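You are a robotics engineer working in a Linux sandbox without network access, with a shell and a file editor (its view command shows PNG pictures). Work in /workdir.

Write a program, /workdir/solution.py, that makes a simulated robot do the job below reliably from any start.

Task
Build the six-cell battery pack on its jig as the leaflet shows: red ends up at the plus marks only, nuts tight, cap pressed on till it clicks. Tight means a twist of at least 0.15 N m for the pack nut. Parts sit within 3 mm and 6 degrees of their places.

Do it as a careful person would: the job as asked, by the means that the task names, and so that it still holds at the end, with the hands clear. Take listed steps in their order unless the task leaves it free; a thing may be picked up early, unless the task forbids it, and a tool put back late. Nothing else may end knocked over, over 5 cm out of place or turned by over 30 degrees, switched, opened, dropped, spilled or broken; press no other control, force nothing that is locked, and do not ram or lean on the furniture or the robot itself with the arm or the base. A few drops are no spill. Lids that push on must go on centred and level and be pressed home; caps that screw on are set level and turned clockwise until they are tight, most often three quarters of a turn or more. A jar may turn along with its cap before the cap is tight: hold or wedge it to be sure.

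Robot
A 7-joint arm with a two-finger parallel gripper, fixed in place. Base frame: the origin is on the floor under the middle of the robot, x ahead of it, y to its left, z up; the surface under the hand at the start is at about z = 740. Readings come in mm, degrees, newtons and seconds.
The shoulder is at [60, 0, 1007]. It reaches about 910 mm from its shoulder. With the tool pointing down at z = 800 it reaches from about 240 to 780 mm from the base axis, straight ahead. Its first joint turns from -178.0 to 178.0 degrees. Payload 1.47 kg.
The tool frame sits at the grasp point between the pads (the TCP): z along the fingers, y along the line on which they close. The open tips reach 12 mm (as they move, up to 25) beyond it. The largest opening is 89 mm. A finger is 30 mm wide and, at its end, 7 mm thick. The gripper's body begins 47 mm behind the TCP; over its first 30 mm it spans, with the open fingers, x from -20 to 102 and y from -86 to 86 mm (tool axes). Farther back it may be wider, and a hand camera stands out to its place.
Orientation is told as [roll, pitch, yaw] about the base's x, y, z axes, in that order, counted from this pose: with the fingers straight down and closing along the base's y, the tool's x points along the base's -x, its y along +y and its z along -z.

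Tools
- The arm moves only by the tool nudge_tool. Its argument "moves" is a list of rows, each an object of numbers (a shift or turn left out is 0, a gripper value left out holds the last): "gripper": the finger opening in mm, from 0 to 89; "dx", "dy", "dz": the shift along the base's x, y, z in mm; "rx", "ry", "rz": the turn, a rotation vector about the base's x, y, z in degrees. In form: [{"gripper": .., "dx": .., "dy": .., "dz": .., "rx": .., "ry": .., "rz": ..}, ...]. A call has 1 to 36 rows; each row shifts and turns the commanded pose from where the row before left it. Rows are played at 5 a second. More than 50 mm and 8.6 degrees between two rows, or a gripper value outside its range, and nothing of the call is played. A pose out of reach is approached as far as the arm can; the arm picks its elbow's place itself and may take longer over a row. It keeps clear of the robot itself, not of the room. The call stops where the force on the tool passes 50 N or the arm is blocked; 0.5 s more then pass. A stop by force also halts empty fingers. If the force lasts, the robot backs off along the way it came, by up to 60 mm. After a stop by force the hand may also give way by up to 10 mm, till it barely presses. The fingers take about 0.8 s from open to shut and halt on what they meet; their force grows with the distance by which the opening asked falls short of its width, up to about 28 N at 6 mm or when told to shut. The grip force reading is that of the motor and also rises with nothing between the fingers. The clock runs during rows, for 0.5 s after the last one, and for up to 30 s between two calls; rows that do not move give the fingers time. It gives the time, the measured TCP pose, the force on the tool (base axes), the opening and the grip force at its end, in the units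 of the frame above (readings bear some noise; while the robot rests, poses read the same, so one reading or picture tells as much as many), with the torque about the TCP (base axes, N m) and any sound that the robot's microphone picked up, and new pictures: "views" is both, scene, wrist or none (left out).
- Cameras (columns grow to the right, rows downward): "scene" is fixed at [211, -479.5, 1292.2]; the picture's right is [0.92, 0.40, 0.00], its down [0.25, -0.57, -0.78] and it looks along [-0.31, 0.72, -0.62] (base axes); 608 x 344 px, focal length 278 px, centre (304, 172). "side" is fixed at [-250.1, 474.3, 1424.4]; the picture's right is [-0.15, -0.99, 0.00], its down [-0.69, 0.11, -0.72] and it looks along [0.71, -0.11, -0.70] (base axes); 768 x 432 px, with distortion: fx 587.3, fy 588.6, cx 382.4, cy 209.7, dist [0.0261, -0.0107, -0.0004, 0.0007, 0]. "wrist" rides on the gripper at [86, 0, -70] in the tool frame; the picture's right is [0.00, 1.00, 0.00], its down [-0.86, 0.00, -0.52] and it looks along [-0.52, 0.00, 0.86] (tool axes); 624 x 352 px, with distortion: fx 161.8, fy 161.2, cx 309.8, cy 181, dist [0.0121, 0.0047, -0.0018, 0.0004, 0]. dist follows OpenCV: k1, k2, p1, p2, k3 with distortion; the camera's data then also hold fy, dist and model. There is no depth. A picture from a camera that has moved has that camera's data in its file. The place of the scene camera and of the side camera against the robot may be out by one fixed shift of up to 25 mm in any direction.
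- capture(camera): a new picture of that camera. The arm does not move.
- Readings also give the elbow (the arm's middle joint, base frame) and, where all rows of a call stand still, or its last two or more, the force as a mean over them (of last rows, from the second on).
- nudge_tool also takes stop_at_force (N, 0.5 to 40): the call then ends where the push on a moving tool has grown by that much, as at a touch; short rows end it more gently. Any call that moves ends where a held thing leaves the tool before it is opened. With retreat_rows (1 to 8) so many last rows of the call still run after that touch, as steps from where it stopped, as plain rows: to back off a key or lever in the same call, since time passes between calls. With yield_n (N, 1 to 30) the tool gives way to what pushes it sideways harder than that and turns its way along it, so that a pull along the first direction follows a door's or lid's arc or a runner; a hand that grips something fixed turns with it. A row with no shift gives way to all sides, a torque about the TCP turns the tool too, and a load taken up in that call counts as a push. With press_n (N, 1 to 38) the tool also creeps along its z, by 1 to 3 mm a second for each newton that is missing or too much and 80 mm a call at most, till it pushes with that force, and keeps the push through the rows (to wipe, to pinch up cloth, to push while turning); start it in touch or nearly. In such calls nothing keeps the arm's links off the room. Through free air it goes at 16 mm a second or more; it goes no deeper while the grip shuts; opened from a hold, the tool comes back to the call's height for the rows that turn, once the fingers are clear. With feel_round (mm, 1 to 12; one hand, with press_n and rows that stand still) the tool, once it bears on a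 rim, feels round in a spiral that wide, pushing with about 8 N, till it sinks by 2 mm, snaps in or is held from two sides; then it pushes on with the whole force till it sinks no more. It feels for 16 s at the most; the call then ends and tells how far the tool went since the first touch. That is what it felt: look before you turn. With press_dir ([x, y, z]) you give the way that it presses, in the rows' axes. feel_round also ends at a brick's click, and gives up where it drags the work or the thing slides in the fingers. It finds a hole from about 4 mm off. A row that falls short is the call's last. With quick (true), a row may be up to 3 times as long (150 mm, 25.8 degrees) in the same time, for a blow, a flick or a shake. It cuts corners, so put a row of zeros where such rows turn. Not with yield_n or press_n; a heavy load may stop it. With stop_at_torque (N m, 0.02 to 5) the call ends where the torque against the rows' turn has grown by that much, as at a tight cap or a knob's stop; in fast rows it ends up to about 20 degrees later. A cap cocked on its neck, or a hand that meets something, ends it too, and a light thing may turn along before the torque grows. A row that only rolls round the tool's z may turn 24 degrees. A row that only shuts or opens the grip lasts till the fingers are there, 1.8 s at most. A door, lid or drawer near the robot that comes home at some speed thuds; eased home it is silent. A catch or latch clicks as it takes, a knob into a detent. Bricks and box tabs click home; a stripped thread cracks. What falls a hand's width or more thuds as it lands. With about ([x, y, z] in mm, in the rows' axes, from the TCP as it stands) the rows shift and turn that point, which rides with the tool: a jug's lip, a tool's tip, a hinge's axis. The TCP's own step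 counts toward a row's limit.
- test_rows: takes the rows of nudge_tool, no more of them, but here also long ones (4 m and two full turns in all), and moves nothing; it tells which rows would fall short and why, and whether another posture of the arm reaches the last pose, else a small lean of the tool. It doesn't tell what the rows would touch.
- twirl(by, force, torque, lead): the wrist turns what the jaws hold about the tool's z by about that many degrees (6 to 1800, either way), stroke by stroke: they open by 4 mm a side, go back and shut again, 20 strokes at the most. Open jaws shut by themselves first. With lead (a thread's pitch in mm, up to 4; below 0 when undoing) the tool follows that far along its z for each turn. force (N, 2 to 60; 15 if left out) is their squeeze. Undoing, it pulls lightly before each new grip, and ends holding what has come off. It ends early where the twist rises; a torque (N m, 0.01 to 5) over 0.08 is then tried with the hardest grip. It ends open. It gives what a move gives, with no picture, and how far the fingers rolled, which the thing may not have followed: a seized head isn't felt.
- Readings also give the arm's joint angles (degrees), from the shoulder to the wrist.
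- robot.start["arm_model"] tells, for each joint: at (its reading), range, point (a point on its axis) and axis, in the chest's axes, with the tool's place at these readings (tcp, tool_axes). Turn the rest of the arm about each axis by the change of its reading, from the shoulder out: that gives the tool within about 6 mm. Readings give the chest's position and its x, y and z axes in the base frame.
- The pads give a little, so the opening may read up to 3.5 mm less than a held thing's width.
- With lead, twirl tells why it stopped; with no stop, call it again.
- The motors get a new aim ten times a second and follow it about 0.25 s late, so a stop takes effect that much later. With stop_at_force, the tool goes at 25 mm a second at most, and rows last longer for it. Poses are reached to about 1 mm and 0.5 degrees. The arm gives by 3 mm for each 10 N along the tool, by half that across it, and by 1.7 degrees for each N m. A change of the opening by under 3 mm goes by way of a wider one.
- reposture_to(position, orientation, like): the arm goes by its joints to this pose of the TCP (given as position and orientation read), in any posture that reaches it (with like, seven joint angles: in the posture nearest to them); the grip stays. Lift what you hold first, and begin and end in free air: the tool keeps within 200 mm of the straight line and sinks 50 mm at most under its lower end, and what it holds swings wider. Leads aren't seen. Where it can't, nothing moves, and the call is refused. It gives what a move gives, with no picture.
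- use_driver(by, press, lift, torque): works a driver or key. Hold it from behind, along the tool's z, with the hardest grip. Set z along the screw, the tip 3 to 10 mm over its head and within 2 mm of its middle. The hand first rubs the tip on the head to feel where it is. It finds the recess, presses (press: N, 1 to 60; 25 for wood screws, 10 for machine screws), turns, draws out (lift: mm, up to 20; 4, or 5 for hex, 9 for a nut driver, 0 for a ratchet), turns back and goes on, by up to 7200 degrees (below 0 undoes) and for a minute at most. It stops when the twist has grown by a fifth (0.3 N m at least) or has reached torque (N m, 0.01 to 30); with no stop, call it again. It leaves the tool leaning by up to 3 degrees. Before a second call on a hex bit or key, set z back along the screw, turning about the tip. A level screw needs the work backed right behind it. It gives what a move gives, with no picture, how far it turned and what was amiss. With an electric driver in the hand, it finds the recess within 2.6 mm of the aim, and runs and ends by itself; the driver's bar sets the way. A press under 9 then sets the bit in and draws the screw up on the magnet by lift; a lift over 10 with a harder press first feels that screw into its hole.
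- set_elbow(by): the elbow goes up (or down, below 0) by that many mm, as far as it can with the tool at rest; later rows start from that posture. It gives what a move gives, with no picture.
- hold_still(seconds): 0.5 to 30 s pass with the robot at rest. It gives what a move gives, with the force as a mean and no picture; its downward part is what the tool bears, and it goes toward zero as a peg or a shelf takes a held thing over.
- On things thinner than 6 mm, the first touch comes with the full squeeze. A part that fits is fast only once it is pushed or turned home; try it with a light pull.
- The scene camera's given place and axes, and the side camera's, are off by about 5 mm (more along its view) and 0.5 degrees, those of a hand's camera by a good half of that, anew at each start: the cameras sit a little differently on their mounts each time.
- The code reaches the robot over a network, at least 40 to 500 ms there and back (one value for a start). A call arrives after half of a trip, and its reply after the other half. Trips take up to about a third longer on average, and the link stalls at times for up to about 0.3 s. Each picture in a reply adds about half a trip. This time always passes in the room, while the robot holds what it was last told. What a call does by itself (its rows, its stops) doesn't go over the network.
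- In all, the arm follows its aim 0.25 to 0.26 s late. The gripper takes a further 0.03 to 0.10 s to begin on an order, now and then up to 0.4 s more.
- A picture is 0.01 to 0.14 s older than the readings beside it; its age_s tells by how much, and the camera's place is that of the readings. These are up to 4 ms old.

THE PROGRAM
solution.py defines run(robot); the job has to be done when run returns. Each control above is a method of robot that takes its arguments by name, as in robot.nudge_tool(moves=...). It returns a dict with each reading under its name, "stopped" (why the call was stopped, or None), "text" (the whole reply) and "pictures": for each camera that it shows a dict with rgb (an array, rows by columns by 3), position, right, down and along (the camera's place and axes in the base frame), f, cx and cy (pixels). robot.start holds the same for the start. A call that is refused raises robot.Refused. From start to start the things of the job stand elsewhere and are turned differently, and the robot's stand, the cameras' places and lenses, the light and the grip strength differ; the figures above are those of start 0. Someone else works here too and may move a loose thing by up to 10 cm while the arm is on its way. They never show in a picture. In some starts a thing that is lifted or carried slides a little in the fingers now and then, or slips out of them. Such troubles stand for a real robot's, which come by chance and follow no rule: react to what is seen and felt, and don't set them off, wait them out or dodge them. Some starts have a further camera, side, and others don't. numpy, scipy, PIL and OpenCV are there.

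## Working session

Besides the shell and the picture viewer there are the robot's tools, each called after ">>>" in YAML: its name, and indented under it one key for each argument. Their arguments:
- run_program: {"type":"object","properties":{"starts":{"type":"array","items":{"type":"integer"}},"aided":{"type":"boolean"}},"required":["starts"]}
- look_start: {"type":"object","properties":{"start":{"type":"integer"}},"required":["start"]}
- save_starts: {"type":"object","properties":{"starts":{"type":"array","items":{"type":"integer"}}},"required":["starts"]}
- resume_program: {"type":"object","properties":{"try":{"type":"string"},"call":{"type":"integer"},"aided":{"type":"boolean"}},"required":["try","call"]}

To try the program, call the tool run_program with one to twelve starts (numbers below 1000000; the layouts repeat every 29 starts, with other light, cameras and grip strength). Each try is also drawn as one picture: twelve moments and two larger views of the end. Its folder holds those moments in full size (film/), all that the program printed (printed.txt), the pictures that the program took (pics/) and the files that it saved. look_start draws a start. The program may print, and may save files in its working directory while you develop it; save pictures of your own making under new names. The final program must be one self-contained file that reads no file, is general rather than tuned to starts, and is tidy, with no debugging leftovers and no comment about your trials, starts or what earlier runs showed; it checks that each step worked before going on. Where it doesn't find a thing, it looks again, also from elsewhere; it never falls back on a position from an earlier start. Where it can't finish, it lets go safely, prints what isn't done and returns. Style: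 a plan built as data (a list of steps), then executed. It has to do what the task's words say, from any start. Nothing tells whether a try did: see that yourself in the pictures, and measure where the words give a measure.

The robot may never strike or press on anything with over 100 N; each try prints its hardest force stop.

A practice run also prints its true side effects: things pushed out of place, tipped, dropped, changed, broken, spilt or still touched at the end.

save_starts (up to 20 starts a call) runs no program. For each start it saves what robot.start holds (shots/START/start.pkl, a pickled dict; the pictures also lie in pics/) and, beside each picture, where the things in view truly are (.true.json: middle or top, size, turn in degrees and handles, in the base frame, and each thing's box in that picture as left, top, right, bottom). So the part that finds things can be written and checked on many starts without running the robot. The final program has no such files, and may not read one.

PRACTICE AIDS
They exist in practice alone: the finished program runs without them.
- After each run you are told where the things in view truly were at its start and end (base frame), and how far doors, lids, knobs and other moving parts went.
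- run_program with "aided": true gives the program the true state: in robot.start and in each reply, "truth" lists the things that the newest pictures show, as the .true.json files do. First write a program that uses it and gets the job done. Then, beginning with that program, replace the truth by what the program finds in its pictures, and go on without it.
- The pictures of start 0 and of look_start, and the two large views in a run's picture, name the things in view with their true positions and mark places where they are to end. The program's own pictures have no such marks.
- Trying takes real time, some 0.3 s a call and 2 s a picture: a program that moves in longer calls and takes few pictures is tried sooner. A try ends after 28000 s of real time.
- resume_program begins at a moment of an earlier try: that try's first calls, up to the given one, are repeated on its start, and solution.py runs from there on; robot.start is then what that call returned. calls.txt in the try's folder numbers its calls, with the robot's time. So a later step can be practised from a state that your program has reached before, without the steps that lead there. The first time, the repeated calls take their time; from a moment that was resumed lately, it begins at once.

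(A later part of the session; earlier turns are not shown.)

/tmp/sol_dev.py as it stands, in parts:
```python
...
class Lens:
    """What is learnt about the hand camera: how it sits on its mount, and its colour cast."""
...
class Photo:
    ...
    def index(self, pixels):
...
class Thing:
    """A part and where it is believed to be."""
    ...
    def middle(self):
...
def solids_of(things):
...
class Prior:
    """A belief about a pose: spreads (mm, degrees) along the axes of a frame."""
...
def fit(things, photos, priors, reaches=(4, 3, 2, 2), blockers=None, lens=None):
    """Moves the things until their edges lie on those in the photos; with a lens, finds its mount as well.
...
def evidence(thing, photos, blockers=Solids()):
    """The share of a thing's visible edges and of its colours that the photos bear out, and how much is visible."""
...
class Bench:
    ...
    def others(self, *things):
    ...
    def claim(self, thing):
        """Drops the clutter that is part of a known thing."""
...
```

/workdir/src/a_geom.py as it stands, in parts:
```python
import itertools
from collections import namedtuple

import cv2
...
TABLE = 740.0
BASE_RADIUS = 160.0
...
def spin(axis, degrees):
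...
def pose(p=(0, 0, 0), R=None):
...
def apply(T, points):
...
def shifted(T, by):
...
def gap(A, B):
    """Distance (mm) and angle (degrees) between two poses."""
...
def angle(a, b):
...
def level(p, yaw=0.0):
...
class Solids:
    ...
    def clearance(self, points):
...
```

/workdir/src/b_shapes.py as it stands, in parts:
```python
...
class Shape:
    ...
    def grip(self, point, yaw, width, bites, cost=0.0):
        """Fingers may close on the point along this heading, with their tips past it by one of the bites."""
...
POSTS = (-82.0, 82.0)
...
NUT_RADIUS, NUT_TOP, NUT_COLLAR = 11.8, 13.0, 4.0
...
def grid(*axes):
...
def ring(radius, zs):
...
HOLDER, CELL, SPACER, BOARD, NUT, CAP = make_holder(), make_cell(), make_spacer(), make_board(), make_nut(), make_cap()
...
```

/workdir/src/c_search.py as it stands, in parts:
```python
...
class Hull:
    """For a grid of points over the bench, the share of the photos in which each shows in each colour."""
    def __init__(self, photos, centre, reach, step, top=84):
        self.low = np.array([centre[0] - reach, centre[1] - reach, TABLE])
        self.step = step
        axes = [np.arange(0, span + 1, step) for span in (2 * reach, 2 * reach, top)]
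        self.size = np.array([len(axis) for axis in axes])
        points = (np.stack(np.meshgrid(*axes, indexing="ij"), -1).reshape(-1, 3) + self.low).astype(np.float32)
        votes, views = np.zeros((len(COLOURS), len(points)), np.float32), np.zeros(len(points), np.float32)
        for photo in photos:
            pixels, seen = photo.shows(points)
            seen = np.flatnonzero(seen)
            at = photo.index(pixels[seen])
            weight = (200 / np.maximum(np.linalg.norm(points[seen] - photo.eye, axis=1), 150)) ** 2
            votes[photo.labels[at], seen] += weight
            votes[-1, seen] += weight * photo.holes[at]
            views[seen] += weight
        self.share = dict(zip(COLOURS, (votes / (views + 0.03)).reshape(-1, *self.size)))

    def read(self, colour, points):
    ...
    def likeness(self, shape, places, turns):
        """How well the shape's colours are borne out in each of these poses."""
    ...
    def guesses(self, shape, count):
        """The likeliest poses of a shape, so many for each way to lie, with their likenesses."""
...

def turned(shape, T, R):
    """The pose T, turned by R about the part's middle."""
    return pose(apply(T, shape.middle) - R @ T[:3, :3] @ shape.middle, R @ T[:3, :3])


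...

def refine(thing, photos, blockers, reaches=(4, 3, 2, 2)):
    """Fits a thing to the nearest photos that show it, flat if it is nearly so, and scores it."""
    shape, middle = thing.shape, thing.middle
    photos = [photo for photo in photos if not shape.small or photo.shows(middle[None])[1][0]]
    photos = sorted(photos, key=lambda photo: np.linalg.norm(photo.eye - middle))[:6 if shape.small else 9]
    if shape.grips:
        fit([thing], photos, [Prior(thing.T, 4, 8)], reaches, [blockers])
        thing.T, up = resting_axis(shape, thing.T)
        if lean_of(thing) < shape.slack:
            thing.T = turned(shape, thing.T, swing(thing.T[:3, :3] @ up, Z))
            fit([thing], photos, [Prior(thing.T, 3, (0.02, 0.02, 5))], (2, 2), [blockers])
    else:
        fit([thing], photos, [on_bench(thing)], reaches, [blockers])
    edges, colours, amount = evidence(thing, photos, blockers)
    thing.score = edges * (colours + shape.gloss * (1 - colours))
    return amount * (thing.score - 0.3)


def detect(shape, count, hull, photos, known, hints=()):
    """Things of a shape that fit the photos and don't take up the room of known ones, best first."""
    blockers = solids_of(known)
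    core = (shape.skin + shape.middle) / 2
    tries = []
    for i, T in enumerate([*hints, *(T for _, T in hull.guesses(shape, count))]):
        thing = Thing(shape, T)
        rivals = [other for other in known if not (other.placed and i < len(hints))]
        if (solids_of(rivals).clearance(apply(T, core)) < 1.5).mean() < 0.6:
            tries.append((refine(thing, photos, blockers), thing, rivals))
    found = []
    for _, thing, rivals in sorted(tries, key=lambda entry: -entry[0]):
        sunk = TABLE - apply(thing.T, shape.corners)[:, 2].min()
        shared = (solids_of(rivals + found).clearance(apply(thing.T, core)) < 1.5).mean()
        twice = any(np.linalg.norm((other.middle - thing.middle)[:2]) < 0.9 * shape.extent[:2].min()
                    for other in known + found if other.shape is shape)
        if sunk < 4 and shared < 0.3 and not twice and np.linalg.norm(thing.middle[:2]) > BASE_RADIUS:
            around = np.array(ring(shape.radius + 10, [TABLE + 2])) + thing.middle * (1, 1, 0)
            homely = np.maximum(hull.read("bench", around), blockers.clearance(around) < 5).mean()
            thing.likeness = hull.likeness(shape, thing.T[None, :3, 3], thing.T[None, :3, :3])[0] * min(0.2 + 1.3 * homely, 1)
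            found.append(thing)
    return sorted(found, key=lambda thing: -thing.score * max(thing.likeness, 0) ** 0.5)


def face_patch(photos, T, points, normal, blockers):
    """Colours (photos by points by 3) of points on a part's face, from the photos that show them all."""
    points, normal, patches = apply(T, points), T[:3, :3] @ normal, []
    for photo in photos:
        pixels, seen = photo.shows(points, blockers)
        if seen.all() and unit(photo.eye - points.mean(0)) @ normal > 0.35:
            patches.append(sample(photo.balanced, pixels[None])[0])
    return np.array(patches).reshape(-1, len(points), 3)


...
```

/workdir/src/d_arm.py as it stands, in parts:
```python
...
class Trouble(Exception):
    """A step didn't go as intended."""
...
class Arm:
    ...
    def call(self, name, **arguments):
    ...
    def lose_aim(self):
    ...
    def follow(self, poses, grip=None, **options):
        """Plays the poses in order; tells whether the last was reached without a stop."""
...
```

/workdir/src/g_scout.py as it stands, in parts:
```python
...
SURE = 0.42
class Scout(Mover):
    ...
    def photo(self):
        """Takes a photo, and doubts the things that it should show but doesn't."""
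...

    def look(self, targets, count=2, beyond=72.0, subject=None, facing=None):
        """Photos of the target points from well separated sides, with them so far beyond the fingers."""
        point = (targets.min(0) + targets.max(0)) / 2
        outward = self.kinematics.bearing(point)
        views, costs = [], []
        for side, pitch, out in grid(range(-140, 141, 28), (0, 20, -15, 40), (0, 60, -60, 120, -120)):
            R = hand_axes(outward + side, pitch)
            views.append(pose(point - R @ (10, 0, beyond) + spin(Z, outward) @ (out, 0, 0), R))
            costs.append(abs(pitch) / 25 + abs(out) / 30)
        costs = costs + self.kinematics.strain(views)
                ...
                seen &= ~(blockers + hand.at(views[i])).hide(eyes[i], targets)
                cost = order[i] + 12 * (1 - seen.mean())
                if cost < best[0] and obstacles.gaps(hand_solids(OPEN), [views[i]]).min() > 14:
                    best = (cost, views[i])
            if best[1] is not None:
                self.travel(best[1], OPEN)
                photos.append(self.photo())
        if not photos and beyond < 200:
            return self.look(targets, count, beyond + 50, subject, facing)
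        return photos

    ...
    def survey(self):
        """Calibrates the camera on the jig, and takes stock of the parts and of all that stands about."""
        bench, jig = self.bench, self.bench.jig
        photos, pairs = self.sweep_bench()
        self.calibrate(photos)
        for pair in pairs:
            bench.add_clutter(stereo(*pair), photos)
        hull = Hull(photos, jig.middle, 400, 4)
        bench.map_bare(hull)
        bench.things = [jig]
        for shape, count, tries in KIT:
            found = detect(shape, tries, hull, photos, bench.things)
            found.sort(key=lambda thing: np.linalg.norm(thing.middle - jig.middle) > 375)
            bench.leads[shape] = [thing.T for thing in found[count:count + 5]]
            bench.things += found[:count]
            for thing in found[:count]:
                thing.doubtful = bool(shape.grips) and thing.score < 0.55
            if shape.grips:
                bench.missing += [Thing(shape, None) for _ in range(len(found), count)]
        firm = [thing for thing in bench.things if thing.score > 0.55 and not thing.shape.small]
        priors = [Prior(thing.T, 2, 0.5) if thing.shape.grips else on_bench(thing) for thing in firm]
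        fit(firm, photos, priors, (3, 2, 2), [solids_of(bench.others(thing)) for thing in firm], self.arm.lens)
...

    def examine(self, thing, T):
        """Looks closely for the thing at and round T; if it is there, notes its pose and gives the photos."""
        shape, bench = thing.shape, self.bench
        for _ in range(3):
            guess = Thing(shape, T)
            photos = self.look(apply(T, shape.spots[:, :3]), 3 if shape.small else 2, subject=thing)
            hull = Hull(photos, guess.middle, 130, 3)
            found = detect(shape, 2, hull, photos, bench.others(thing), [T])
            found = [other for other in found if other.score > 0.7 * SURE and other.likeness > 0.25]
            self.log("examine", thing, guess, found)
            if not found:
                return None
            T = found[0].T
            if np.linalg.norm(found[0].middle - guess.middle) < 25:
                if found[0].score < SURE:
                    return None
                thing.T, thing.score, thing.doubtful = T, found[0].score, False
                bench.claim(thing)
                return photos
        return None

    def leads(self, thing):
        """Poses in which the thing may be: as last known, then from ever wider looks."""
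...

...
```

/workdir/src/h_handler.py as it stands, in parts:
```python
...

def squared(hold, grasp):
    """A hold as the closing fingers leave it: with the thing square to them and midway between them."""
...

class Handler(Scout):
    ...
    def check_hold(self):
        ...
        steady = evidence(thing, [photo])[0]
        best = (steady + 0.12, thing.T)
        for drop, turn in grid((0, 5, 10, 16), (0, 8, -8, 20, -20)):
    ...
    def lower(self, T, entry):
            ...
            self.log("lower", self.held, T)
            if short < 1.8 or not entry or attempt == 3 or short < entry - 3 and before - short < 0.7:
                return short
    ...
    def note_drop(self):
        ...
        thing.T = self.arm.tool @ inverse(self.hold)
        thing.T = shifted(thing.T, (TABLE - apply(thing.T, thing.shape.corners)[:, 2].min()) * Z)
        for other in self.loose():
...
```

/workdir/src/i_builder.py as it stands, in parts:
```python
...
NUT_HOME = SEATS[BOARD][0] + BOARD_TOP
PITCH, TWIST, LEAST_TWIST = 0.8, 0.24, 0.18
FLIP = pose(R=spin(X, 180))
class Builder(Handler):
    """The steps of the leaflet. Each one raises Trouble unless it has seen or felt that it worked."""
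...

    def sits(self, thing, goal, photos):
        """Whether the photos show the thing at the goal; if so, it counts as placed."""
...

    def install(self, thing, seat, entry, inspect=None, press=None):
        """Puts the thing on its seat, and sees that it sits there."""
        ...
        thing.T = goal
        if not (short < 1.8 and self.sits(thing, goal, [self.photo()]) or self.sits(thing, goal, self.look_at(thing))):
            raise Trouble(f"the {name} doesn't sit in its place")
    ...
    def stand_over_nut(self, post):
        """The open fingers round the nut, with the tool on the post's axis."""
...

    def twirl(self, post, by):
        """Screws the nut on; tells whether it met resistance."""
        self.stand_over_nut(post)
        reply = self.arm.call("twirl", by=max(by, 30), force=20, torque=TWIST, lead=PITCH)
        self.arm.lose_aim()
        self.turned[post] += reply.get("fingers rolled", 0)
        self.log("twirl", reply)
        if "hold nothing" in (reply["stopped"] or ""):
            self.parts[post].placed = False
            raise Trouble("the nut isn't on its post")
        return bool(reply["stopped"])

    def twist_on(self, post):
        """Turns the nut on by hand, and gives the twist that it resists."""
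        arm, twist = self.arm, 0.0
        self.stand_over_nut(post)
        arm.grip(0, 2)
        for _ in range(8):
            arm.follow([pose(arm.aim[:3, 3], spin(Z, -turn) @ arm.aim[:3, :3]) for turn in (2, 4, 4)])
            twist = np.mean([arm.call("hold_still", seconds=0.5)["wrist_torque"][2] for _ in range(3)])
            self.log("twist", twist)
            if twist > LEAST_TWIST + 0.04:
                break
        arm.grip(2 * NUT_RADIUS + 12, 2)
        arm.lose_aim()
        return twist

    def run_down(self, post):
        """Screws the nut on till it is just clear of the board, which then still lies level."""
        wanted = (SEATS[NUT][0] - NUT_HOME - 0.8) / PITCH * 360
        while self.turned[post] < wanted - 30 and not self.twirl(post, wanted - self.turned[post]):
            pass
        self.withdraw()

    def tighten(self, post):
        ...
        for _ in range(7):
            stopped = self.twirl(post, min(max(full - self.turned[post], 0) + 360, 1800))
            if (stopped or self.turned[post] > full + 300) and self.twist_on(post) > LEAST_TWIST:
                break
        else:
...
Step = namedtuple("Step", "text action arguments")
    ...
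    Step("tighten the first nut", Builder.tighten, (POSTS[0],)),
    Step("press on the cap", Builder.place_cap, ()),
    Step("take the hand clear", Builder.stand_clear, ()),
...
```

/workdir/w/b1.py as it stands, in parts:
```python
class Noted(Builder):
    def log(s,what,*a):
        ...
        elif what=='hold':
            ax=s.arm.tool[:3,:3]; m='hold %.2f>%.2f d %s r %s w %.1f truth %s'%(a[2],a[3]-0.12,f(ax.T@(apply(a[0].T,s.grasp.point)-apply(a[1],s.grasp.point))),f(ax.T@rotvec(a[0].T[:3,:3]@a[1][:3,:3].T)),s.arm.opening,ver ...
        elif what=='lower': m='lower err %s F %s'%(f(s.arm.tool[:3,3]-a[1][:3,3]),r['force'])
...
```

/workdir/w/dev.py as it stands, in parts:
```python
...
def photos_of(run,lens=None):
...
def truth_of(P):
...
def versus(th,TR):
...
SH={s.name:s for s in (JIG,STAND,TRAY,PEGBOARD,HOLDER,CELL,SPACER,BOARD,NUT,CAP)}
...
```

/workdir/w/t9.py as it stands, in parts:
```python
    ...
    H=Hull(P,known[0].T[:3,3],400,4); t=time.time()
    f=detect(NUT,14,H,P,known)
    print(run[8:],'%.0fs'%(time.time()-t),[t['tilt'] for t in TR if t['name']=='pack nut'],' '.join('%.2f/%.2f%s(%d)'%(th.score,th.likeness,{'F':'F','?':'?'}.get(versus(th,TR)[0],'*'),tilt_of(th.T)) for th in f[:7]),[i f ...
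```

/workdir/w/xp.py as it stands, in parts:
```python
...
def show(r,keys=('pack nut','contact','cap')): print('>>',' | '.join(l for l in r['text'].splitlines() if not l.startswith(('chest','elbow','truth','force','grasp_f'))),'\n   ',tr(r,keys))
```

```bash
cd /workdir && cut -c1-170 runs/022_start0/notes.txt | grep -v examine | head -150
```

```text
#0 t0 === find the jig and the parts
#29 t45 === put the holder in the jig
#108 t240 marks [nan, nan, nan, nan, nan, nan] [nan, nan, nan, nan, nan, nan]
#110 t246 marks [0.57, -0.01, 0.57, -0.02, 0.57, -0.03] [nan, nan, nan, nan, nan, nan]
#110 t246 move cost 4.4 grasp 0.9 open 48 tilt 12>12 blockers [] goal [343.0, 399.0, 748.0]
#112 t252 standoff 0.74/182
#115 t258 gripped w 29.9 F [-0.5, -0.7, -0.4]
#119 t269 hold 0.77>0.77 d [-0.1, 0.0, -0.2] r [-0.0, -0.1, -0.0] w 29.9 truth d[ 0.3 -0.2  0.6] dyaw 0 tilt 0/0
#123 t276 lower err [-0.4, 0.3, 0.5] F [-0.8, -0.4, 0.9]
#126 t279 sits 0.68 off 0.9 lean 0.0 d[-0.4  0.1  1.2] dyaw 0 tilt 0/0
#132 t296 pack [-0.65 -0.27  0.  ] yaw 0.11 tilt 0.00 [0.56, 0.09, 0.53, 0.09, 0.54, 0.09]
#132 t296 === put in cell 1 with its red end up
#137 t306 move cost 1.5 grasp 0.5 open 39 tilt 0>0 blockers [] goal [300.0, 442.0, 787.0]
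#140 t311 standoff 0.62/56
#143 t317 gripped w 21.0 F [-0.7, -0.1, -0.7]
#147 t324 hold 0.47>0.47 d [-0.1, -0.1, -0.2] r [-0.1, 0.1, -0.0] w 21.0 truth d[ 0.5 -0.9 -0.1] dyaw 0 tilt 0/1
#151 t332 lower err [0.5, 0.4, 0.3] F [-0.1, 0.6, 1.2]
#154 t336 sits 0.59 off 6.9 lean 0.0 d[-2.6  2.7  5.1] dyaw 0 tilt 0/0
#158 t345 sits 0.76 off 0.8 lean 0.0 d[-0.1 -0.   0.2] dyaw 0 tilt 0/0
#158 t345 === put in cell 2 with its red end up
#162 t355 move cost 1.2 grasp 0.5 open 39 tilt 0>0 blockers [] goal [334.0, 408.0, 787.0]
#165 t361 standoff 0.63/62
#168 t367 gripped w 20.9 F [-0.1, 0.0, -0.1]
#172 t373 hold 0.69>0.69 d [-0.1, 0.1, -0.2] r [-0.2, 0.1, 0.0] w 20.9 truth d[0.6 0.2 0.1] dyaw 0 tilt 0/0
#176 t381 lower err [0.1, 0.4, 0.7] F [0.7, -0.1, 0.7]
#179 t385 sits 0.69 off 3.7 lean 0.0 d[-1.   1.5  2.5] dyaw 0 tilt 0/0
#179 t385 === put in cell 3 with its red end up
#184 t396 move cost 2.0 grasp 0.5 open 39 tilt 0>0 blockers [] goal [368.0, 374.0, 787.0]
#187 t403 standoff 0.61/62
#190 t408 gripped w 20.8 F [0.7, -0.1, 1.7]
#194 t417 hold 0.71>0.72 d [0.5, -0.2, -1.3] r [-0.6, -0.5, -0.0] w 20.8 truth d[-0.4  0.9  1.5] dyaw 0 tilt 1/1
#198 t425 lower err [0.2, 0.1, 1.7] F [0.3, 0.0, 0.1]
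#201 t429 sits 0.73 off 3.5 lean 0.0 d[-0.2  2.   2.8] dyaw 0 tilt 0/0
#201 t429 === put in cell 1 with its red end down
#205 t438 move cost 3.7 grasp 0.5 open 39 tilt 0>0 blockers [] goal [317.0, 425.0, 787.0]
#208 t447 standoff 0.63/58
#211 t452 gripped w 20.7 F [0.2, -1.0, -0.5]
#215 t459 hold 0.41>0.41 d [0.1, -0.1, 0.1] r [-0.1, -0.1, -0.0] w 20.7 truth d[ 0.1 -0.8  0.9] dyaw 0 tilt 180/180
#219 t467 lower err [0.9, -0.3, 0.6] F [0.1, -0.5, 0.2]
#222 t471 sits 0.34 off 5.5 lean 0.0 d[-2.7  1.4  4.9] dyaw 0 tilt 180/180
#226 t479 sits 0.65 off 0.5 lean 0.0 d[-0.  -0.6  1. ] dyaw 0 tilt 180/180
#226 t479 === put in cell 2 with its red end down
#231 t489 move cost 3.2 grasp 0.5 open 39 tilt 0>0 blockers [] goal [351.0, 391.0, 787.0]
#234 t497 standoff 0.74/58
#237 t502 gripped w 20.7 F [0.7, 1.2, 1.0]
#241 t509 hold 0.32>0.35 d [-0.2, -0.3, -0.6] r [-0.1, 1.7, 0.0] w 20.7 truth d[-0.8 -0.4  0.5] dyaw 0 tilt 179/179
#245 t517 lower err [-0.5, 0.0, 0.6] F [0.4, 0.4, -0.1]
#248 t521 sits 0.25 off 8.5 lean 0.0 d[-5.1  5.   5.9] dyaw 0 tilt 180/180
#252 t530 sits 0.72 off 1.0 lean 0.0 d[ 0.2 -0.1  1. ] dyaw 0 tilt 180/180
#252 t530 === put in cell 3 with its red end down
#257 t540 move cost 2.3 grasp 0.5 open 39 tilt 0>0 blockers [] goal [385.0, 357.0, 787.0]
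#260 t546 standoff 0.73/58
#263 t552 gripped w 20.7 F [-1.1, 0.8, 1.1]
#267 t559 hold 0.52>0.52 d [0.2, -0.1, 0.2] r [0.0, -0.1, -0.0] w 20.7 truth d[-0.2  0.1  1.2] dyaw 0 tilt 180/180
#271 t567 lower err [0.7, -0.2, 0.5] F [0.0, -1.1, 1.0]
#274 t571 sits 0.37 off 5.6 lean 0.0 d[-4.   3.1  4.1] dyaw 0 tilt 180/180
#278 t580 sits 0.63 off 0.6 lean 0.0 d[-0.6 -0.1  0.8] dyaw 0 tilt 180/180
#278 t580 === put on the spacer
#283 t592 move cost 10.2 grasp 3.9 open 48 tilt 12>12 blockers [] goal [342.0, 399.0, 810.0]
#286 t602 standoff 0.89/199
#289 t607 gripped w 29.8 F [0.5, 1.0, 0.6]
#293 t614 hold 0.79>0.79 d [-0.0, -0.2, -0.1] r [-0.0, 0.0, 0.2] w 29.8 truth d[-0.  -0.7  0.7] dyaw 180 tilt 0/0
#297 t621 lower err [0.1, -0.0, 13.3] F [0.1, -0.4, 1.1]
#299 t626 lower err [0.4, 0.8, 0.8] F [0.0, -0.4, 0.6]
#302 t630 sits 0.69 off 0.8 lean 0.0 d[-0.5 -0.2  0.6] dyaw -180 tilt 0/0
#302 t630 === put on the contact board
#307 t642 move cost 22.1 grasp 7.3 open 26 tilt 40>40 blockers [] goal [342.0, 399.0, 822.0]
#310 t651 standoff 0.68/154
#313 t656 gripped w 8.2 F [-0.8, 0.1, -0.2]
#317 t663 hold 0.76>0.76 d [0.1, -0.1, -0.4] r [-0.0, -0.1, 0.0] w 8.2 truth d[ 0.6 -0.5  0.3] dyaw 0 tilt 0/0
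#321 t670 lower err [0.5, -0.4, 1.7] F [0.7, 0.0, 1.7]
#324 t674 sits 0.72 off 3.1 lean 0.0 d[-2.1  0.8  1.9] dyaw 0 tilt 0/0
#329 t685 sits 0.81 off 1.6 lean 0.1 d[-0.4 -0.5  0.7] dyaw 0 tilt 0/0
#329 t685 === put on the first nut
#337 t701 move cost 5.6 grasp 2.0 open 42 tilt 8>0 blockers [] goal [284.0, 457.0, 829.0]
#340 t714 standoff 0.81/62
#343 t720 gripped w 23.2 F [0.6, -0.6, 0.0]
#347 t728 hold 0.64>0.64 d [-0.4, -0.0, -0.4] r [-0.0, 0.0, 0.0] w 23.2 truth d[-0.3  0.5  0.5] dyaw 0 tilt 0/1
#351 t735 lower err [0.1, 0.2, 0.5] F [2.3, 1.7, 0.6]
#354 t739 sits 0.70 off 1.2 lean 4.7 d[ 0.1 -1.  -0.8] dyaw 0 tilt 5/0
#354 t739 === run the first nut down
#359 t805 twirl 1060.0 None z 855.7 [[285.0, 457.0, 834.0], [545.0, 406.0, 746.0]]
#362 t854 twirl 650.0 None z 855.5 [[285.0, 457.0, 832.0], [545.0, 406.0, 746.0]]
#363 t856 === put on the second nut
#369 t870 move cost 1.5 grasp 0.5 open 42 tilt 0>0 blockers [] goal [401.0, 341.0, 829.0]
#371 t877 standoff 0.71/63
#374 t882 gripped w 23.8 F [0.5, -0.1, 0.4]
#378 t888 hold 0.73>0.73 d [-0.2, 0.3, -0.1] r [0.1, 0.1, 0.0] w 23.8 truth d[-0.4 -0.7  0. ] dyaw 0 tilt 0/0
#382 t895 lower err [-0.1, -0.4, 0.4] F [1.0, -0.2, -0.8]
#385 t899 sits 0.63 off 1.6 lean 0.0 d[ 0.9 -0.   1.3] dyaw 0 tilt 0/0
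#385 t899 === tighten the second nut
#390 t966 twirl 1050.0 None z 856.3 [[285.0, 458.0, 832.0], [400.0, 342.0, 834.0]]
#393 t1036 twirl 1080.0 None z 855.4 [[285.0, 457.0, 832.0], [401.0, 341.0, 831.0]]
#396 t1070 twirl 184.0 the twist at the wrist rose to the torque asked for z 853.6 [[285.0, 458.0, 832.0], [401.0, 341.0, 831.0]]
#403 t1079 twist 0.13
#407 t1084 twist 0.14
#411 t1089 twist 0.17
#415 t1094 twist 0.17
#419 t1099 twist 0.16
#423 t1105 twist 0.14
#427 t1110 twist 0.12
#431 t1115 twist 0.11
#435 t1131 twirl 2.0 the twist at the wrist rose to the torque asked for z 853.0 [[285.0, 458.0, 832.0], [400.0, 341.0, 831.0]]
#442 t1139 twist 0.14
#446 t1144 twist 0.17
#450 t1150 twist 0.17
#454 t1155 twist 0.14
#458 t1160 twist 0.11
#462 t1165 twist 0.13
#466 t1170 twist 0.05
#470 t1176 twist 0.06
#474 t1190 twirl 2.0 the twist at the wrist rose to the torque asked for z 854.6 [[285.0, 458.0, 832.0], [401.0, 341.0, 831.0]]
#481 t1199 twist 0.16
#485 t1204 twist 0.17
#489 t1209 twist 0.18
#493 t1214 twist 0.16
#497 t1220 twist 0.14
#501 t1225 twist 0.14
#505 t1230 twist 0.08
#509 t1235 twist 0.1
#513 t1250 twirl 2.0 the twist at the wrist rose to the torque asked for z 855.0 [[285.0, 458.0, 832.0], [401.0, 341.0, 831.0]]
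#520 t1258 twist 0.17
#524 t1264 twist 0.18
#528 t1269 twist 0.13
#532 t1274 twist 0.13
#536 t1279 twist 0.15
#540 t1284 twist 0.11
#544 t1290 twist 0.01
#548 t1295 twist 0.11
#552 t1317 twirl 2.0 the twist at the wrist rose to the torque asked for z 854.0 [[285.0, 458.0, 832.0], [401.0, 341.0, 831.0]]
#559 t1325 twist 0.15
#563 t1331 twist 0.17
#567 t1336 twist 0.13
#571 t1341 twist 0.15
#575 t1346 twist 0.12
#579 t1352 twist 0.1
#583 t1357 twist 0.06
#587 t1362 twist 0.12
#588 t1363 !! Trying to tighten the second nut: the nut doesn't get tight.
#594 t1383 twirl 2.0 the twist at the wrist rose to the torque asked for z 853.9 [[285.0, 458.0, 832.0], [400.0, 341.0, 831.0]]
#601 t1392 twist 0.14
#605 t1397 twist 0.17
#609 t1402 twist 0.17
#613 t1407 twist 0.14
#617 t1412 twist 0.12
#621 t1418 twist 0.09
#625 t1423 twist 0.06
#629 t1428 twist 0.14
#633 t1442 twirl 1.0 the twist at the wrist rose to the torque asked for z 854.0 [[285.0, 458.0, 832.0], [400.0, 341.0, 831.0]]
#640 t1451 twist 0.18
```

```bash
cd /workdir && cut -c1-170 runs/022_start0/notes.txt | grep -v ' twist 0' | tail -32; echo; cut -c1-200 runs/022_start0/notes.txt | head -24; ls -l --time-style=full-iso runs/022_start0 solution.py runs/021_start0/notes.txt | cut -c24-; df -h /workdir | tail -1
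```

```text
#588 t1363 !! Trying to tighten the second nut: the nut doesn't get tight.
#594 t1383 twirl 2.0 the twist at the wrist rose to the torque asked for z 853.9 [[285.0, 458.0, 832.0], [400.0, 341.0, 831.0]]
#633 t1442 twirl 1.0 the twist at the wrist rose to the torque asked for z 854.0 [[285.0, 458.0, 832.0], [400.0, 341.0, 831.0]]
#660 t1477 twist -0.0
#672 t1502 twirl 1.0 the twist at the wrist rose to the torque asked for z 853.0 [[285.0, 458.0, 832.0], [400.0, 341.0, 831.0]]
#711 t1562 twirl 1.0 the twist at the wrist rose to the torque asked for z 854.0 [[285.0, 458.0, 832.0], [401.0, 341.0, 831.0]]
#750 t1629 twirl 0.0 the twist at the wrist rose to the torque asked for z 854.1 [[285.0, 458.0, 832.0], [401.0, 341.0, 831.0]]
#789 t1689 twirl 0.0 the twist at the wrist rose to the torque asked for z 854.1 [[285.0, 458.0, 832.0], [401.0, 341.0, 831.0]]
#828 t1749 twirl 0.0 the twist at the wrist rose to the torque asked for z 854.2 [[285.0, 458.0, 832.0], [401.0, 341.0, 831.0]]
#864 t1797 !! Trying to tighten the second nut: the nut doesn't get tight.
#870 t1818 twirl 1.0 the twist at the wrist rose to the torque asked for z 853.7 [[285.0, 457.0, 832.0], [401.0, 341.0, 831.0]]
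#909 t1880 twirl 17.0 the twist at the wrist rose to the torque asked for z 854.0 [[285.0, 458.0, 832.0], [401.0, 342.0, 831.0]]
#948 t1940 twirl 0.0 the twist at the wrist rose to the torque asked for z 854.1 [[285.0, 458.0, 832.0], [401.0, 341.0, 831.0]]
#987 t2000 twirl 0.0 the twist at the wrist rose to the torque asked for z 853.3 [[285.0, 458.0, 832.0], [401.0, 341.0, 831.0]]
#1029 t2058 sits 0.73 off 0.7 lean 0.0 d[-0.7 -0.  -0.2] dyaw 0 tilt 0/0
#1029 t2058 === tighten the first nut
#1034 t2114 twirl 324.0 the twist at the wrist rose to the torque asked for z 854.5 [[285.0, 458.0, 831.0], [400.0, 342.0, 831.0]]
#1073 t2175 twirl 2.0 the twist at the wrist rose to the torque asked for z 854.5 [[285.0, 457.0, 831.0], [401.0, 342.0, 831.0]]
#1099 t2212 sits 0.67 off 1.1 lean 0.0 d[ 0.4 -0.2  0.1] dyaw 0 tilt 0/0
#1099 t2212 === press on the cap
#1110 t2240 examine cap at [425.0, 131.0, 748.0]: 0.75/0.68 [425.0, 131.0, 748.0] d[-0.1 -0.1  0. ] dyaw 178 tilt 0/0
#1110 t2240 opening -0.09 0.08
#1110 t2240 move cost 2.4 grasp 0.5 open 32 tilt 0>0 blockers [] goal [343.0, 399.0, 828.0]
#1112 t2246 standoff 0.81/50
#1115 t2252 gripped w 13.8 F [0.6, -0.5, 0.2]
#1119 t2260 hold 0.56>0.57 d [-1.0, -0.0, 0.0] r [-0.0, 0.3, 0.0] w 13.8 truth d[ 1.2 -1.2 -0.1] dyaw 180 tilt 0/0
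#1123 t2267 lower err [0.4, 1.4, 10.5] F [0.7, 0.7, 1.0]
#1125 t2273 lower err [1.1, -0.9, -1.2] F [-0.5, -0.2, 0.0]
#1128 t2277 sits 0.75 off 1.2 lean 1.3 d[-0.  -0.8 -0.4] dyaw -179 tilt 0/0
#1128 t2277 === take the hand clear
#1129 t2279 !! The pack is built.
#1129 t2279 cpu 87.54

#0 t0 === find the jig and the parts
#29 t45 === put the holder in the jig
#33 t72 examine cell at [136.0, 497.0, 782.0]: 0.71/1.00 [136.0, 497.0, 781.0] d[-0.4 -0.6  0.9] dyaw 0 tilt 180/180
#38 t82 examine cell at [173.0, 460.0, 773.0]: 0.42/0.89 [173.0, 460.0, 771.0] d[-0.3 -0.9 -8.7] dyaw 0 tilt 0/0
#50 t112 examine cell at [369.0, 689.0, 774.0]: 
#55 t126 examine cell at [336.0, 713.0, 783.0]: 
#60 t138 examine cell at [424.0, 137.0, 778.0]: 
#66 t154 examine cell at [348.0, 698.0, 778.0]: 
#71 t167 examine cell at [359.0, 748.0, 752.0]: 
#103 t230 examine cell at [173.0, 460.0, 780.0]: 0.75/0.90 [173.0, 460.0, 780.0] d[-0.3 -0.7  0.1] dyaw 0 tilt 0/0
#108 t240 examine holder at [413.0, 461.0, 784.0]: 0.60/0.70 [413.0, 461.0, 784.0] d[ 0.3 -0.7  0.7] dyaw -0 tilt 0/0
#108 t240 marks [nan, nan, nan, nan, nan, nan] [nan, nan, nan, nan, nan, nan]
#110 t246 marks [0.57, -0.01, 0.57, -0.02, 0.57, -0.03] [nan, nan, nan, nan, nan, nan]
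#110 t246 move cost 4.4 grasp 0.9 open 48 tilt 12>12 blockers [] goal [343.0, 399.0, 748.0]
#112 t252 standoff 0.74/182
#115 t258 gripped w 29.9 F [-0.5, -0.7, -0.4]
#119 t269 hold 0.77>0.77 d [-0.1, 0.0, -0.2] r [-0.0, -0.1, -0.0] w 29.9 truth d[ 0.3 -0.2  0.6] dyaw 0 tilt 0/0
#123 t276 lower err [-0.4, 0.3, 0.5] F [-0.8, -0.4, 0.9]
#126 t279 sits 0.68 off 0.9 lean 0.0 d[-0.4  0.1  1.2] dyaw 0 tilt 0/0
#132 t296 pack [-0.65 -0.27  0.  ] yaw 0.11 tilt 0.00 [0.56, 0.09, 0.53, 0.09, 0.54, 0.09]
#132 t296 === put in cell 1 with its red end up
#137 t306 examine cell at [173.0, 460.0, 780.0]: 0.73/0.90 [172.0, 461.0, 780.0] d[-0.8 -0.4 -0. ] dyaw 0 tilt 0/0
#137 t306 move cost 1.5 grasp 0.5 open 39 tilt 0>0 blockers [] goal [300.0, 442.0, 787.0]
#140 t311 standoff 0.62/56
t   2074 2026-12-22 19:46:53.367967555 +0000 runs/021_start0/notes.txt
t 102460 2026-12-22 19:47:14.376366951 +0000 solution.py



t    26194 1970-01-01 00:00:00.000000000 +0000 calls.txt
t     4096 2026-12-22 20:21:52.772273613 +0000 film
t  1564747 1970-01-01 00:00:00.000000000 +0000 film.png
t 88435892 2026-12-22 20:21:16.228275254 +0000 log.pkl
t    14432 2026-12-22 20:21:16.102665151 +0000 notes.txt
t    12288 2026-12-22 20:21:15.491630952 +0000 pics
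t      141 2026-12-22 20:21:16.098393812 +0000 printed.txt
t   102460 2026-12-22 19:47:26.645258409 +0000 solution.py
t  6351032 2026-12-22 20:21:16.102665151 +0000 states.pkl
/dev/vda        252G  2.6G   79G   4% /
```

View /workdir/runs/022_start0/film.png

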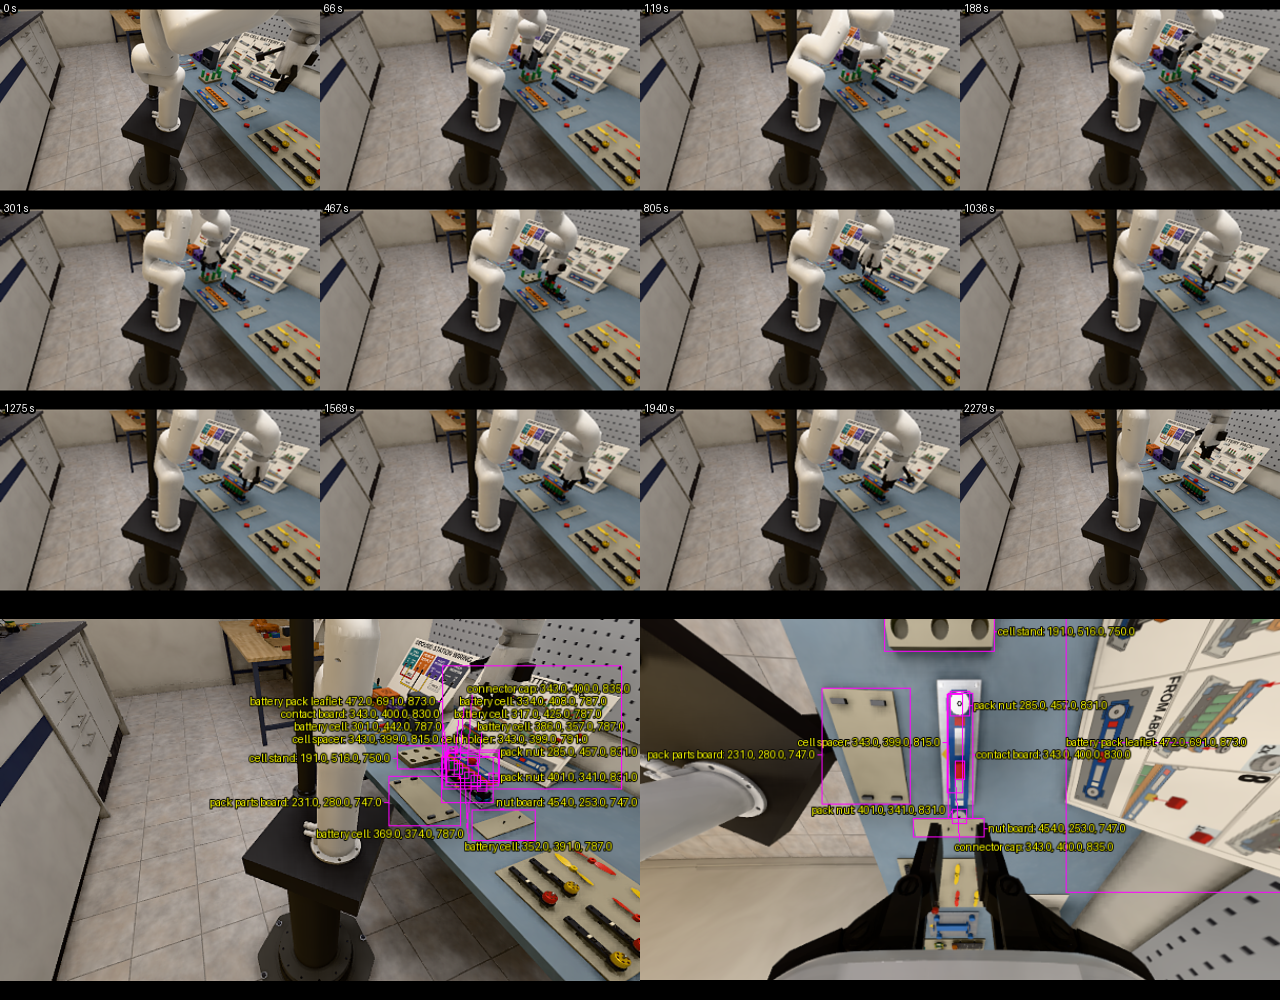

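```bash
cd /workdir && ls -l --time-style=full-iso runs/01[6789]_*/log.pkl runs/01[6789]_*/solution.py | awk '{print $7,$9}' | sed 's/\.[0-9]* / /' | sort | paste - - - | head -30; head -40 runs/022_start0/calls.txt | cut -c1-100 | paste - - - -; ls runs/022_start0/pics | wc -l
```

```text
18:28:47 runs/016_start27/solution.py	18:28:48 runs/016_start17/solution.py	18:28:48 runs/016_start2/solution.py
18:28:48 runs/016_start26/solution.py	18:29:07 runs/016_start11/solution.py	18:29:10 runs/016_start12/solution.py
18:29:10 runs/016_start14/solution.py	18:29:14 runs/016_start2/log.pkl	18:29:15 runs/016_start17/log.pkl
18:29:15 runs/016_start26/log.pkl	18:29:17 runs/016_start27/log.pkl	18:29:31 runs/016_start12/log.pkl
18:29:34 runs/016_start11/log.pkl	18:29:34 runs/016_start14/log.pkl	18:44:05 runs/017_start11/solution.py
18:44:06 runs/017_start3/solution.py	18:44:07 runs/017_start12/solution.py	18:44:08 runs/017_start9/solution.py
18:44:30 runs/017_start7/solution.py	18:44:30 runs/017_start8/solution.py	18:44:31 runs/017_start0/solution.py
18:44:32 runs/017_start14/solution.py	18:44:47 runs/017_start12/log.pkl	18:44:48 runs/017_start3/log.pkl
18:44:55 runs/017_start9/log.pkl	18:45:04 runs/017_start11/log.pkl	18:45:06 runs/017_start1/solution.py
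18:45:08 runs/017_start10/solution.py	18:45:19 runs/017_start14/log.pkl	18:45:21 runs/017_start8/log.pkl
18:45:22 runs/017_start7/log.pkl	18:45:27 runs/017_start0/log.pkl	18:45:50 runs/017_start10/log.pkl
18:45:51 runs/017_start1/log.pkl	19:06:26 runs/018_start19/solution.py	19:06:26 runs/018_start7/solution.py
19:06:27 runs/018_start14/solution.py	19:06:27 runs/018_start5/solution.py	19:09:12 runs/018_start5/log.pkl
19:09:17 runs/018_start7/log.pkl	19:09:57 runs/018_start19/log.pkl	19:22:58 runs/019_start19/solution.py
19:22:59 runs/019_start14/solution.py	19:22:59 runs/019_start5/solution.py	19:24:18 runs/019_start5/log.pkl
19:24:24 runs/019_start14/log.pkl	19:24:34 runs/019_start19/log.pkl	
1 1.8 s nudge_tool	2 4.5 s reposture_to	3 7.7 s nudge_tool	4 8.0 s capture
5 10.0 s nudge_tool	6 10.3 s capture	7 11.7 s nudge_tool	8 14.3 s nudge_tool
9 14.7 s capture	10 16.8 s nudge_tool	11 17.1 s capture	12 19.3 s nudge_tool
13 19.6 s capture	14 21.6 s nudge_tool	15 21.9 s capture	16 25.4 s nudge_tool
17 25.6 s capture	18 32.5 s nudge_tool	19 32.7 s capture	20 34.3 s nudge_tool
21 36.1 s nudge_tool	22 36.4 s capture	23 38.4 s nudge_tool	24 38.6 s capture
25 40.0 s nudge_tool	26 42.6 s nudge_tool	27 42.9 s capture	28 44.9 s nudge_tool
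29 45.2 s capture	30 66.2 s nudge_tool	31 66.5 s capture	32 71.5 s nudge_tool
33 71.8 s capture	34 73.7 s nudge_tool	35 76.5 s nudge_tool	36 76.7 s capture
37 81.8 s nudge_tool	38 82.1 s capture	39 84.3 s nudge_tool	40 86.9 s nudge_tool
256
```

```bash
cd /workdir && python3 - <<'E'
p='src/c_search.py'; s=open(p).read()
s=s.replace('''def detect(shape, count''','''def polish(thing, merit, photos, blockers):
    """Fits a thing anew from poses round its own while that helps; gives the best, and its merit."""
    shape = thing.shape
    for _ in range(3):
        starts = [shifted(thing.T, step * axis) for axis, step in grid(thing.T[:3, :3].T, (-6, 6))]
        if shape.small:
            starts += [turned(shape, thing.T, spin(spin(Z, yaw) @ X, 30)) for yaw in range(0, 360, 90)]
        rivals = [Thing(shape, T) for T in starts]
        merits = [refine(rival, photos, blockers) if sunk(rival) < 8 else -np.inf for rival in rivals]
        if max(merits) < merit + 0.05 * abs(merit):
            break
        thing, merit = rivals[np.argmax(merits)], max(merits)
    return thing, merit


def detect(shape, count''')
s=s.replace('''def turned(shape, T, R):''','''def sunk(thing):
    """How far a thing reaches below the bench top."""
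    return TABLE - apply(thing.T, thing.shape.corners)[:, 2].min()


def turned(shape, T, R):''')
a=s.index("def detect("); b=s.index("def face_patch")
s=s[:a]+'''def detect(shape, count, hull, photos, known, hints=(), wanted=1):
    """Things of a shape that fit the photos and don't take up the room of known ones, best first.

    count is the number of guesses for each way to lie. A hint may lie among the placed parts.
    """
    blockers = solids_of(known)
    core = (shape.skin + shape.middle) / 2

    def shared(thing, others):
        return (solids_of(others).clearance(apply(thing.T, core)) < 1.5).mean()

    def twice(thing, others):
        return any(np.linalg.norm((other.middle - thing.middle)[:2]) < 0.9 * shape.extent[:2].min()
                   for other in others if other.shape is shape)

    tries = []
    for i, T in enumerate([*hints, *(T for _, T in hull.guesses(shape, count))]):
        thing = Thing(shape, T)
        rivals = [other for other in known if not (other.placed and i < len(hints))]
        if shared(thing, rivals) < 0.6:
            tries.append((refine(thing, photos, blockers), thing, rivals))
    found = []
    for merit, thing, rivals in sorted(tries, key=lambda entry: -entry[0]):
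        if twice(thing, known + found) or np.linalg.norm(thing.middle[:2]) < BASE_RADIUS:
            continue
        if shape.grips and 0.2 < thing.score < 0.65 and len(found) < wanted + 2:
            thing, _ = polish(thing, merit, photos, blockers)
        if sunk(thing) < 4 and shared(thing, rivals + found) < 0.3 and not twice(thing, known + found):
            around = np.array(ring(shape.radius + 10, [TABLE + 2])) + thing.middle * (1, 1, 0)
            homely = np.maximum(hull.read("bench", around), blockers.clearance(around) < 5).mean()
            thing.likeness = hull.likeness(shape, thing.T[None, :3, 3], thing.T[None, :3, :3])[0] * min(0.2 + 1.3 * homely, 1)
            found.append(thing)
    return sorted(found, key=lambda thing: -thing.score * max(thing.likeness, 0) ** 0.5)


'''+s[b:]
open(p,'w').write(s)

p='src/g_scout.py'; s=open(p).read()
s=s.replace("found = detect(shape, tries, hull, photos, bench.things)","found = detect(shape, tries, hull, photos, bench.things, wanted=count)")
s=s.replace("bench.leads[shape] = [thing.T for thing in found[count:count + 5]]","bench.leads[shape] = [thing.T for thing in found[count:count + 4] if thing.likeness > 0.5]")
s=s.replace('''    def look(self, targets, count=2, beyond=72.0, subject=None, facing=None):
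        """Photos of the target points from well separated sides, with them so far beyond the fingers."""''','''    def look(self, targets, count=2, beyond=72.0, subject=None, facing=None, earlier=()):
        """Photos of the target points, so far beyond the fingers, from sides well apart from each other and earlier ones."""''')
s=s.replace("            for photo in photos:\n                order +=","            for photo in [*earlier, *photos]:\n                order +=")
s=s.replace("return self.look(targets, count, beyond + 50, subject, facing)","return self.look(targets, count, beyond + 50, subject, facing, earlier)")
a=s.index("    def examine("); b=s.index("    def leads(")
s=s[:a]+'''    def examine(self, thing, T):
        """Looks closely for the thing at and round T; if it is there, notes its pose and gives the photos."""
        shape, bench, photos = thing.shape, self.bench, []
        for _ in range(3):
            guess = Thing(shape, T)
            photos += self.look(apply(T, shape.spots[:, :3]), 3 if shape.small and not photos else 2, subject=thing, earlier=photos)
            hull = Hull(photos, guess.middle, 130, 3)
            found = detect(shape, 2, hull, photos, bench.others(thing), [T])
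            found = [other for other in found if other.score > 0.7 * SURE and other.likeness > 0.25]
            self.log("examine", thing, guess, found)
            if not found:
                return None
            T, score = found[0].T, found[0].score
            if np.linalg.norm(found[0].middle - guess.middle) > 25:
                photos = []
            elif score > SURE + 0.1 * (len(photos) < 4):
                thing.T, thing.score, thing.doubtful = T, score, False
                bench.claim(thing)
                return photos
        return None

'''+s[b:]
open(p,'w').write(s)

p='src/h_handler.py'; s=open(p).read()
s=s.replace("thing.T = shifted(thing.T, (TABLE - apply(thing.T, thing.shape.corners)[:, 2].min()) * Z)","thing.T = shifted(thing.T, sunk(thing) * Z)")
s=s.replace("if short < 1.8 or not entry","if short < SEATED or not entry").replace("def squared(hold","SEATED = 2.4\n\n\ndef squared(hold")
s=s.replace("best = (steady + 0.12, thing.T)","best = (steady + 0.15, thing.T)")
open(p,'w').write(s)

p='src/i_builder.py'; s=open(p).read()
a=s.index("    def sits("); b=s.index("    def install(")
s=s[:a]+'''    def sits(self, thing, goal, photos, felt=False):
        """Whether the photos show the thing at the goal, where its height may have been felt; if so, it counts as placed."""
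        seen, blockers = Thing(thing.shape, goal), solids_of(self.bench.others(thing))
        wanted = seen.middle
        fit([seen], photos, [Prior(goal, (2, 2, 0.1), (0.3, 0.3, 1)) if felt else Prior(goal, 4, 5)], (3, 2, 2), [blockers])
        seen.score = score_of(seen, photos, blockers)[0]
        off = np.linalg.norm(seen.middle - wanted)
        lean = angle(seen.T[:3, 2], goal[:3, 2]) if thing.shape.round else gap(seen.T, goal)[1]
        self.log("sits", seen, off, lean)
        thing.placed = seen.score > 0.33 and off < 3 and lean < (8 if thing.shape.radius < 50 else 2)
        if thing.placed:
            thing.T, thing.doubtful = goal, False
        return thing.placed

'''+s[b:]
s=s.replace("if not (short < 1.8 and self.sits(thing, goal, [self.photo()])","if not (short < SEATED and self.sits(thing, goal, [self.photo()], True)")
a=s.index("    def twirl("); b=s.index("    def run_down(")
s=s[:a]+'''    def twirl(self, post, by):
        """Screws the nut on; gives the twist at which that ended early, or 0."""
        self.stand_over_nut(post)
        reply = self.arm.call("twirl", by=max(by, 30), force=20, torque=TWIST, lead=PITCH)
        self.arm.lose_aim()
        self.turned[post] += reply.get("fingers rolled", 0)
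        self.log("twirl", reply)
        why = reply["stopped"] or ""
        if "hold nothing" in why:
            self.parts[post].placed = False
            raise Trouble("the nut isn't on its post")
        told = re.search(r"([\\d.]+) N m", why)
        return TWIST if "torque asked for" in why else float(told[1]) if told else 0.0

    def resists(self, post):
        """Whether the nut withstands the least twist that counts as tight, in one slow turn of the hand."""
        arm = self.arm
        self.stand_over_nut(post)
        arm.grip(0, 2)
        free = arm.follow([pose(arm.aim[:3, 3], spin(Z, -turn) @ arm.aim[:3, :3]) for turn in np.arange(1, 31) * 1.5],
                          stop_at_torque=LEAST_TWIST)
        why = arm.stopped
        self.log("resists", why)
        arm.grip(2 * NUT_RADIUS + 12, 2)
        arm.lose_aim()
        return not free and "torque" in why

'''+s[b:]
s=s.replace('''            stopped = self.twirl(post, min(max(full - self.turned[post], 0) + 360, 1800))
            if (stopped or self.turned[post] > full + 300) and self.twist_on(post) > LEAST_TWIST:
''','''            twist = self.twirl(post, min(max(full - self.turned[post], 0) + 400, 1800))
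            if twist > LEAST_TWIST or (twist or self.turned[post] > full + 350) and self.resists(post):
''')
s=s.replace('''        while self.turned[post] < wanted - 30 and not self.twirl(post, wanted - self.turned[post]):
            pass
''','''        for _ in range(4):
            if self.turned[post] > wanted - 30 or self.twirl(post, wanted - self.turned[post]):
                break
''')
s=s.replace("PITCH, TWIST, LEAST_TWIST = 0.8, 0.24, 0.18","PITCH, TWIST, LEAST_TWIST = 0.8, 0.24, 0.17")
s=s.replace('''    Step("press on the cap"''','''    Step("make sure that the second nut is still tight", Builder.tighten, (POSTS[1],)),
    Step("press on the cap"''')
open(p,'w').write(s)
p='src/a_geom.py'; s=open(p).read()
s=s.replace("import itertools\n","import itertools\nimport re\n")
open(p,'w').write(s)
p='src/c_search.py'; s=open(p).read()
s=s.replace('''    edges, colours, amount = evidence(thing, photos, blockers)
    thing.score = edges * (colours + shape.gloss * (1 - colours))
''','''    thing.score, amount = score_of(thing, photos, blockers)
''')
s=s.replace('''def refine(thing''','''def score_of(thing, photos, blockers):
    """How well the photos bear a thing out (0 to 1), and how much of it they show."""
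    edges, colours, amount = evidence(thing, photos, blockers)
    return edges * (colours + thing.shape.gloss * (1 - colours)), amount


def refine(thing''')
open(p,'w').write(s)
E
cd w; sed -i 's/a\[3\]-0.12/a[3]-0.15/' b1.py; cat > t14.py <<'E'
from dev import *
import time
for s in (14,19):
    run='../runs/019_start%d'%s
    things,mount,cl=pickle.load(open(run+'/world.pkl','rb')); lens=Lens(); lens.mount=mount
    P,lens=photos_of(run,lens); TR=truth_of(P); Q=[p for p in P if p.tag=='nut']
    known=[Thing(SH[n],T) for n,T in things if n!='nut']
    for t in TR:
        if t['name']=='pack nut' and t['tilt']>20:
            c=np.array(t['centre']); Q2=sorted(Q,key=lambda p:np.linalg.norm(p.eye-c))[:3]
            for d in ((0,0,0),(6,-5,0)):
                t0=time.time(); f=detect(NUT,2,Hull(Q2,c+d,130,3),Q2,known,[level(c+d-(0,0,11))])
                print(s,'%.1fs'%(time.time()-t0),' ; '.join('%.2f/%.2f %s'%(o.score,o.likeness,versus(o,TR)) for o in f[:3]))
E
python3 t14.py; sed -i 's/f=detect(NUT,14,H,P,known)/f=detect(NUT,14,H,P,known,wanted=2)/' t9.py; python3 t9.py 14 19 12 1 8
```

```text
14 3.1s 0.33/0.39 d[3.8 3.6 0.2] dyaw 173 tilt 35/90 ; 0.17/0.88 FALSE ; 0.18/0.55 FALSE
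14 2.3s 0.32/0.66 d[ 0.9  2.6 -1. ] dyaw -64 tilt 62/90 ; 0.14/0.64 FALSE ; 0.12/0.76 FALSE
19 2.2s 0.61/1.27 d[ 0.6 -0.8  0. ] dyaw 138 tilt 12/14 ; 0.47/1.14 d[1.2 0.  1.1] dyaw 167 tilt 47/49 ; 0.30/0.51 FALSE
19 1.3s 0.63/1.24 d[ 0.7 -0.9 -0. ] dyaw 135 tilt 13/14 ; 0.46/1.09 d[ 1.3 -0.1  0.9] dyaw 164 tilt 51/49 ; 0.24/0.65 FALSE
017_start1 5s [16, 0] 0.83/1.64*(14) 0.78/1.84*(0) 0.51/0.90F(175) 0.32/0.75F(48) 0.26/0.78F(103) 0.37/0.35F(100) 0.38/0.22F(52) [0, 1]
017_start12 5s [] 0.71/1.62?(0) 0.51/1.16?(53) 0.45/0.43?(27) 0.48/0.30?(11) 0.27/0.58?(57) 0.19/0.86?(90) 0.23/0.20?(0) []
017_start14 5s [90, 0] 0.68/1.77*(0) 0.30/0.90*(179) 0.28/0.92F(179) 0.40/0.34F(51) 0.39/0.34F(94) 0.24/0.74F(4) 0.36/0.25F(0) [0, 1]
017_start8 5s [0, 0] 0.85/1.89*(0) 0.80/1.65*(4) 0.48/0.53F(171) 0.47/0.38F(64) 0.27/0.77F(96) 0.27/0.74F(166) 0.25/0.73F(174) [0, 1]
019_start14 6s [90, 0] 0.69/1.84*(0) 0.48/0.48F(18) 0.27/0.75*(31) 0.42/0.30F(67) 0.28/0.65F(90) 0.31/0.52F(179) 0.26/0.68F(39) [0, 2]
019_start19 5s [14, 49] 0.74/1.50*(13) 0.43/0.97*(51) 0.33/0.68F(62) 0.40/0.30F(8) 0.35/0.36F(5) 0.23/0.71F(49) 0.34/0.15F(169) [0, 1]
```

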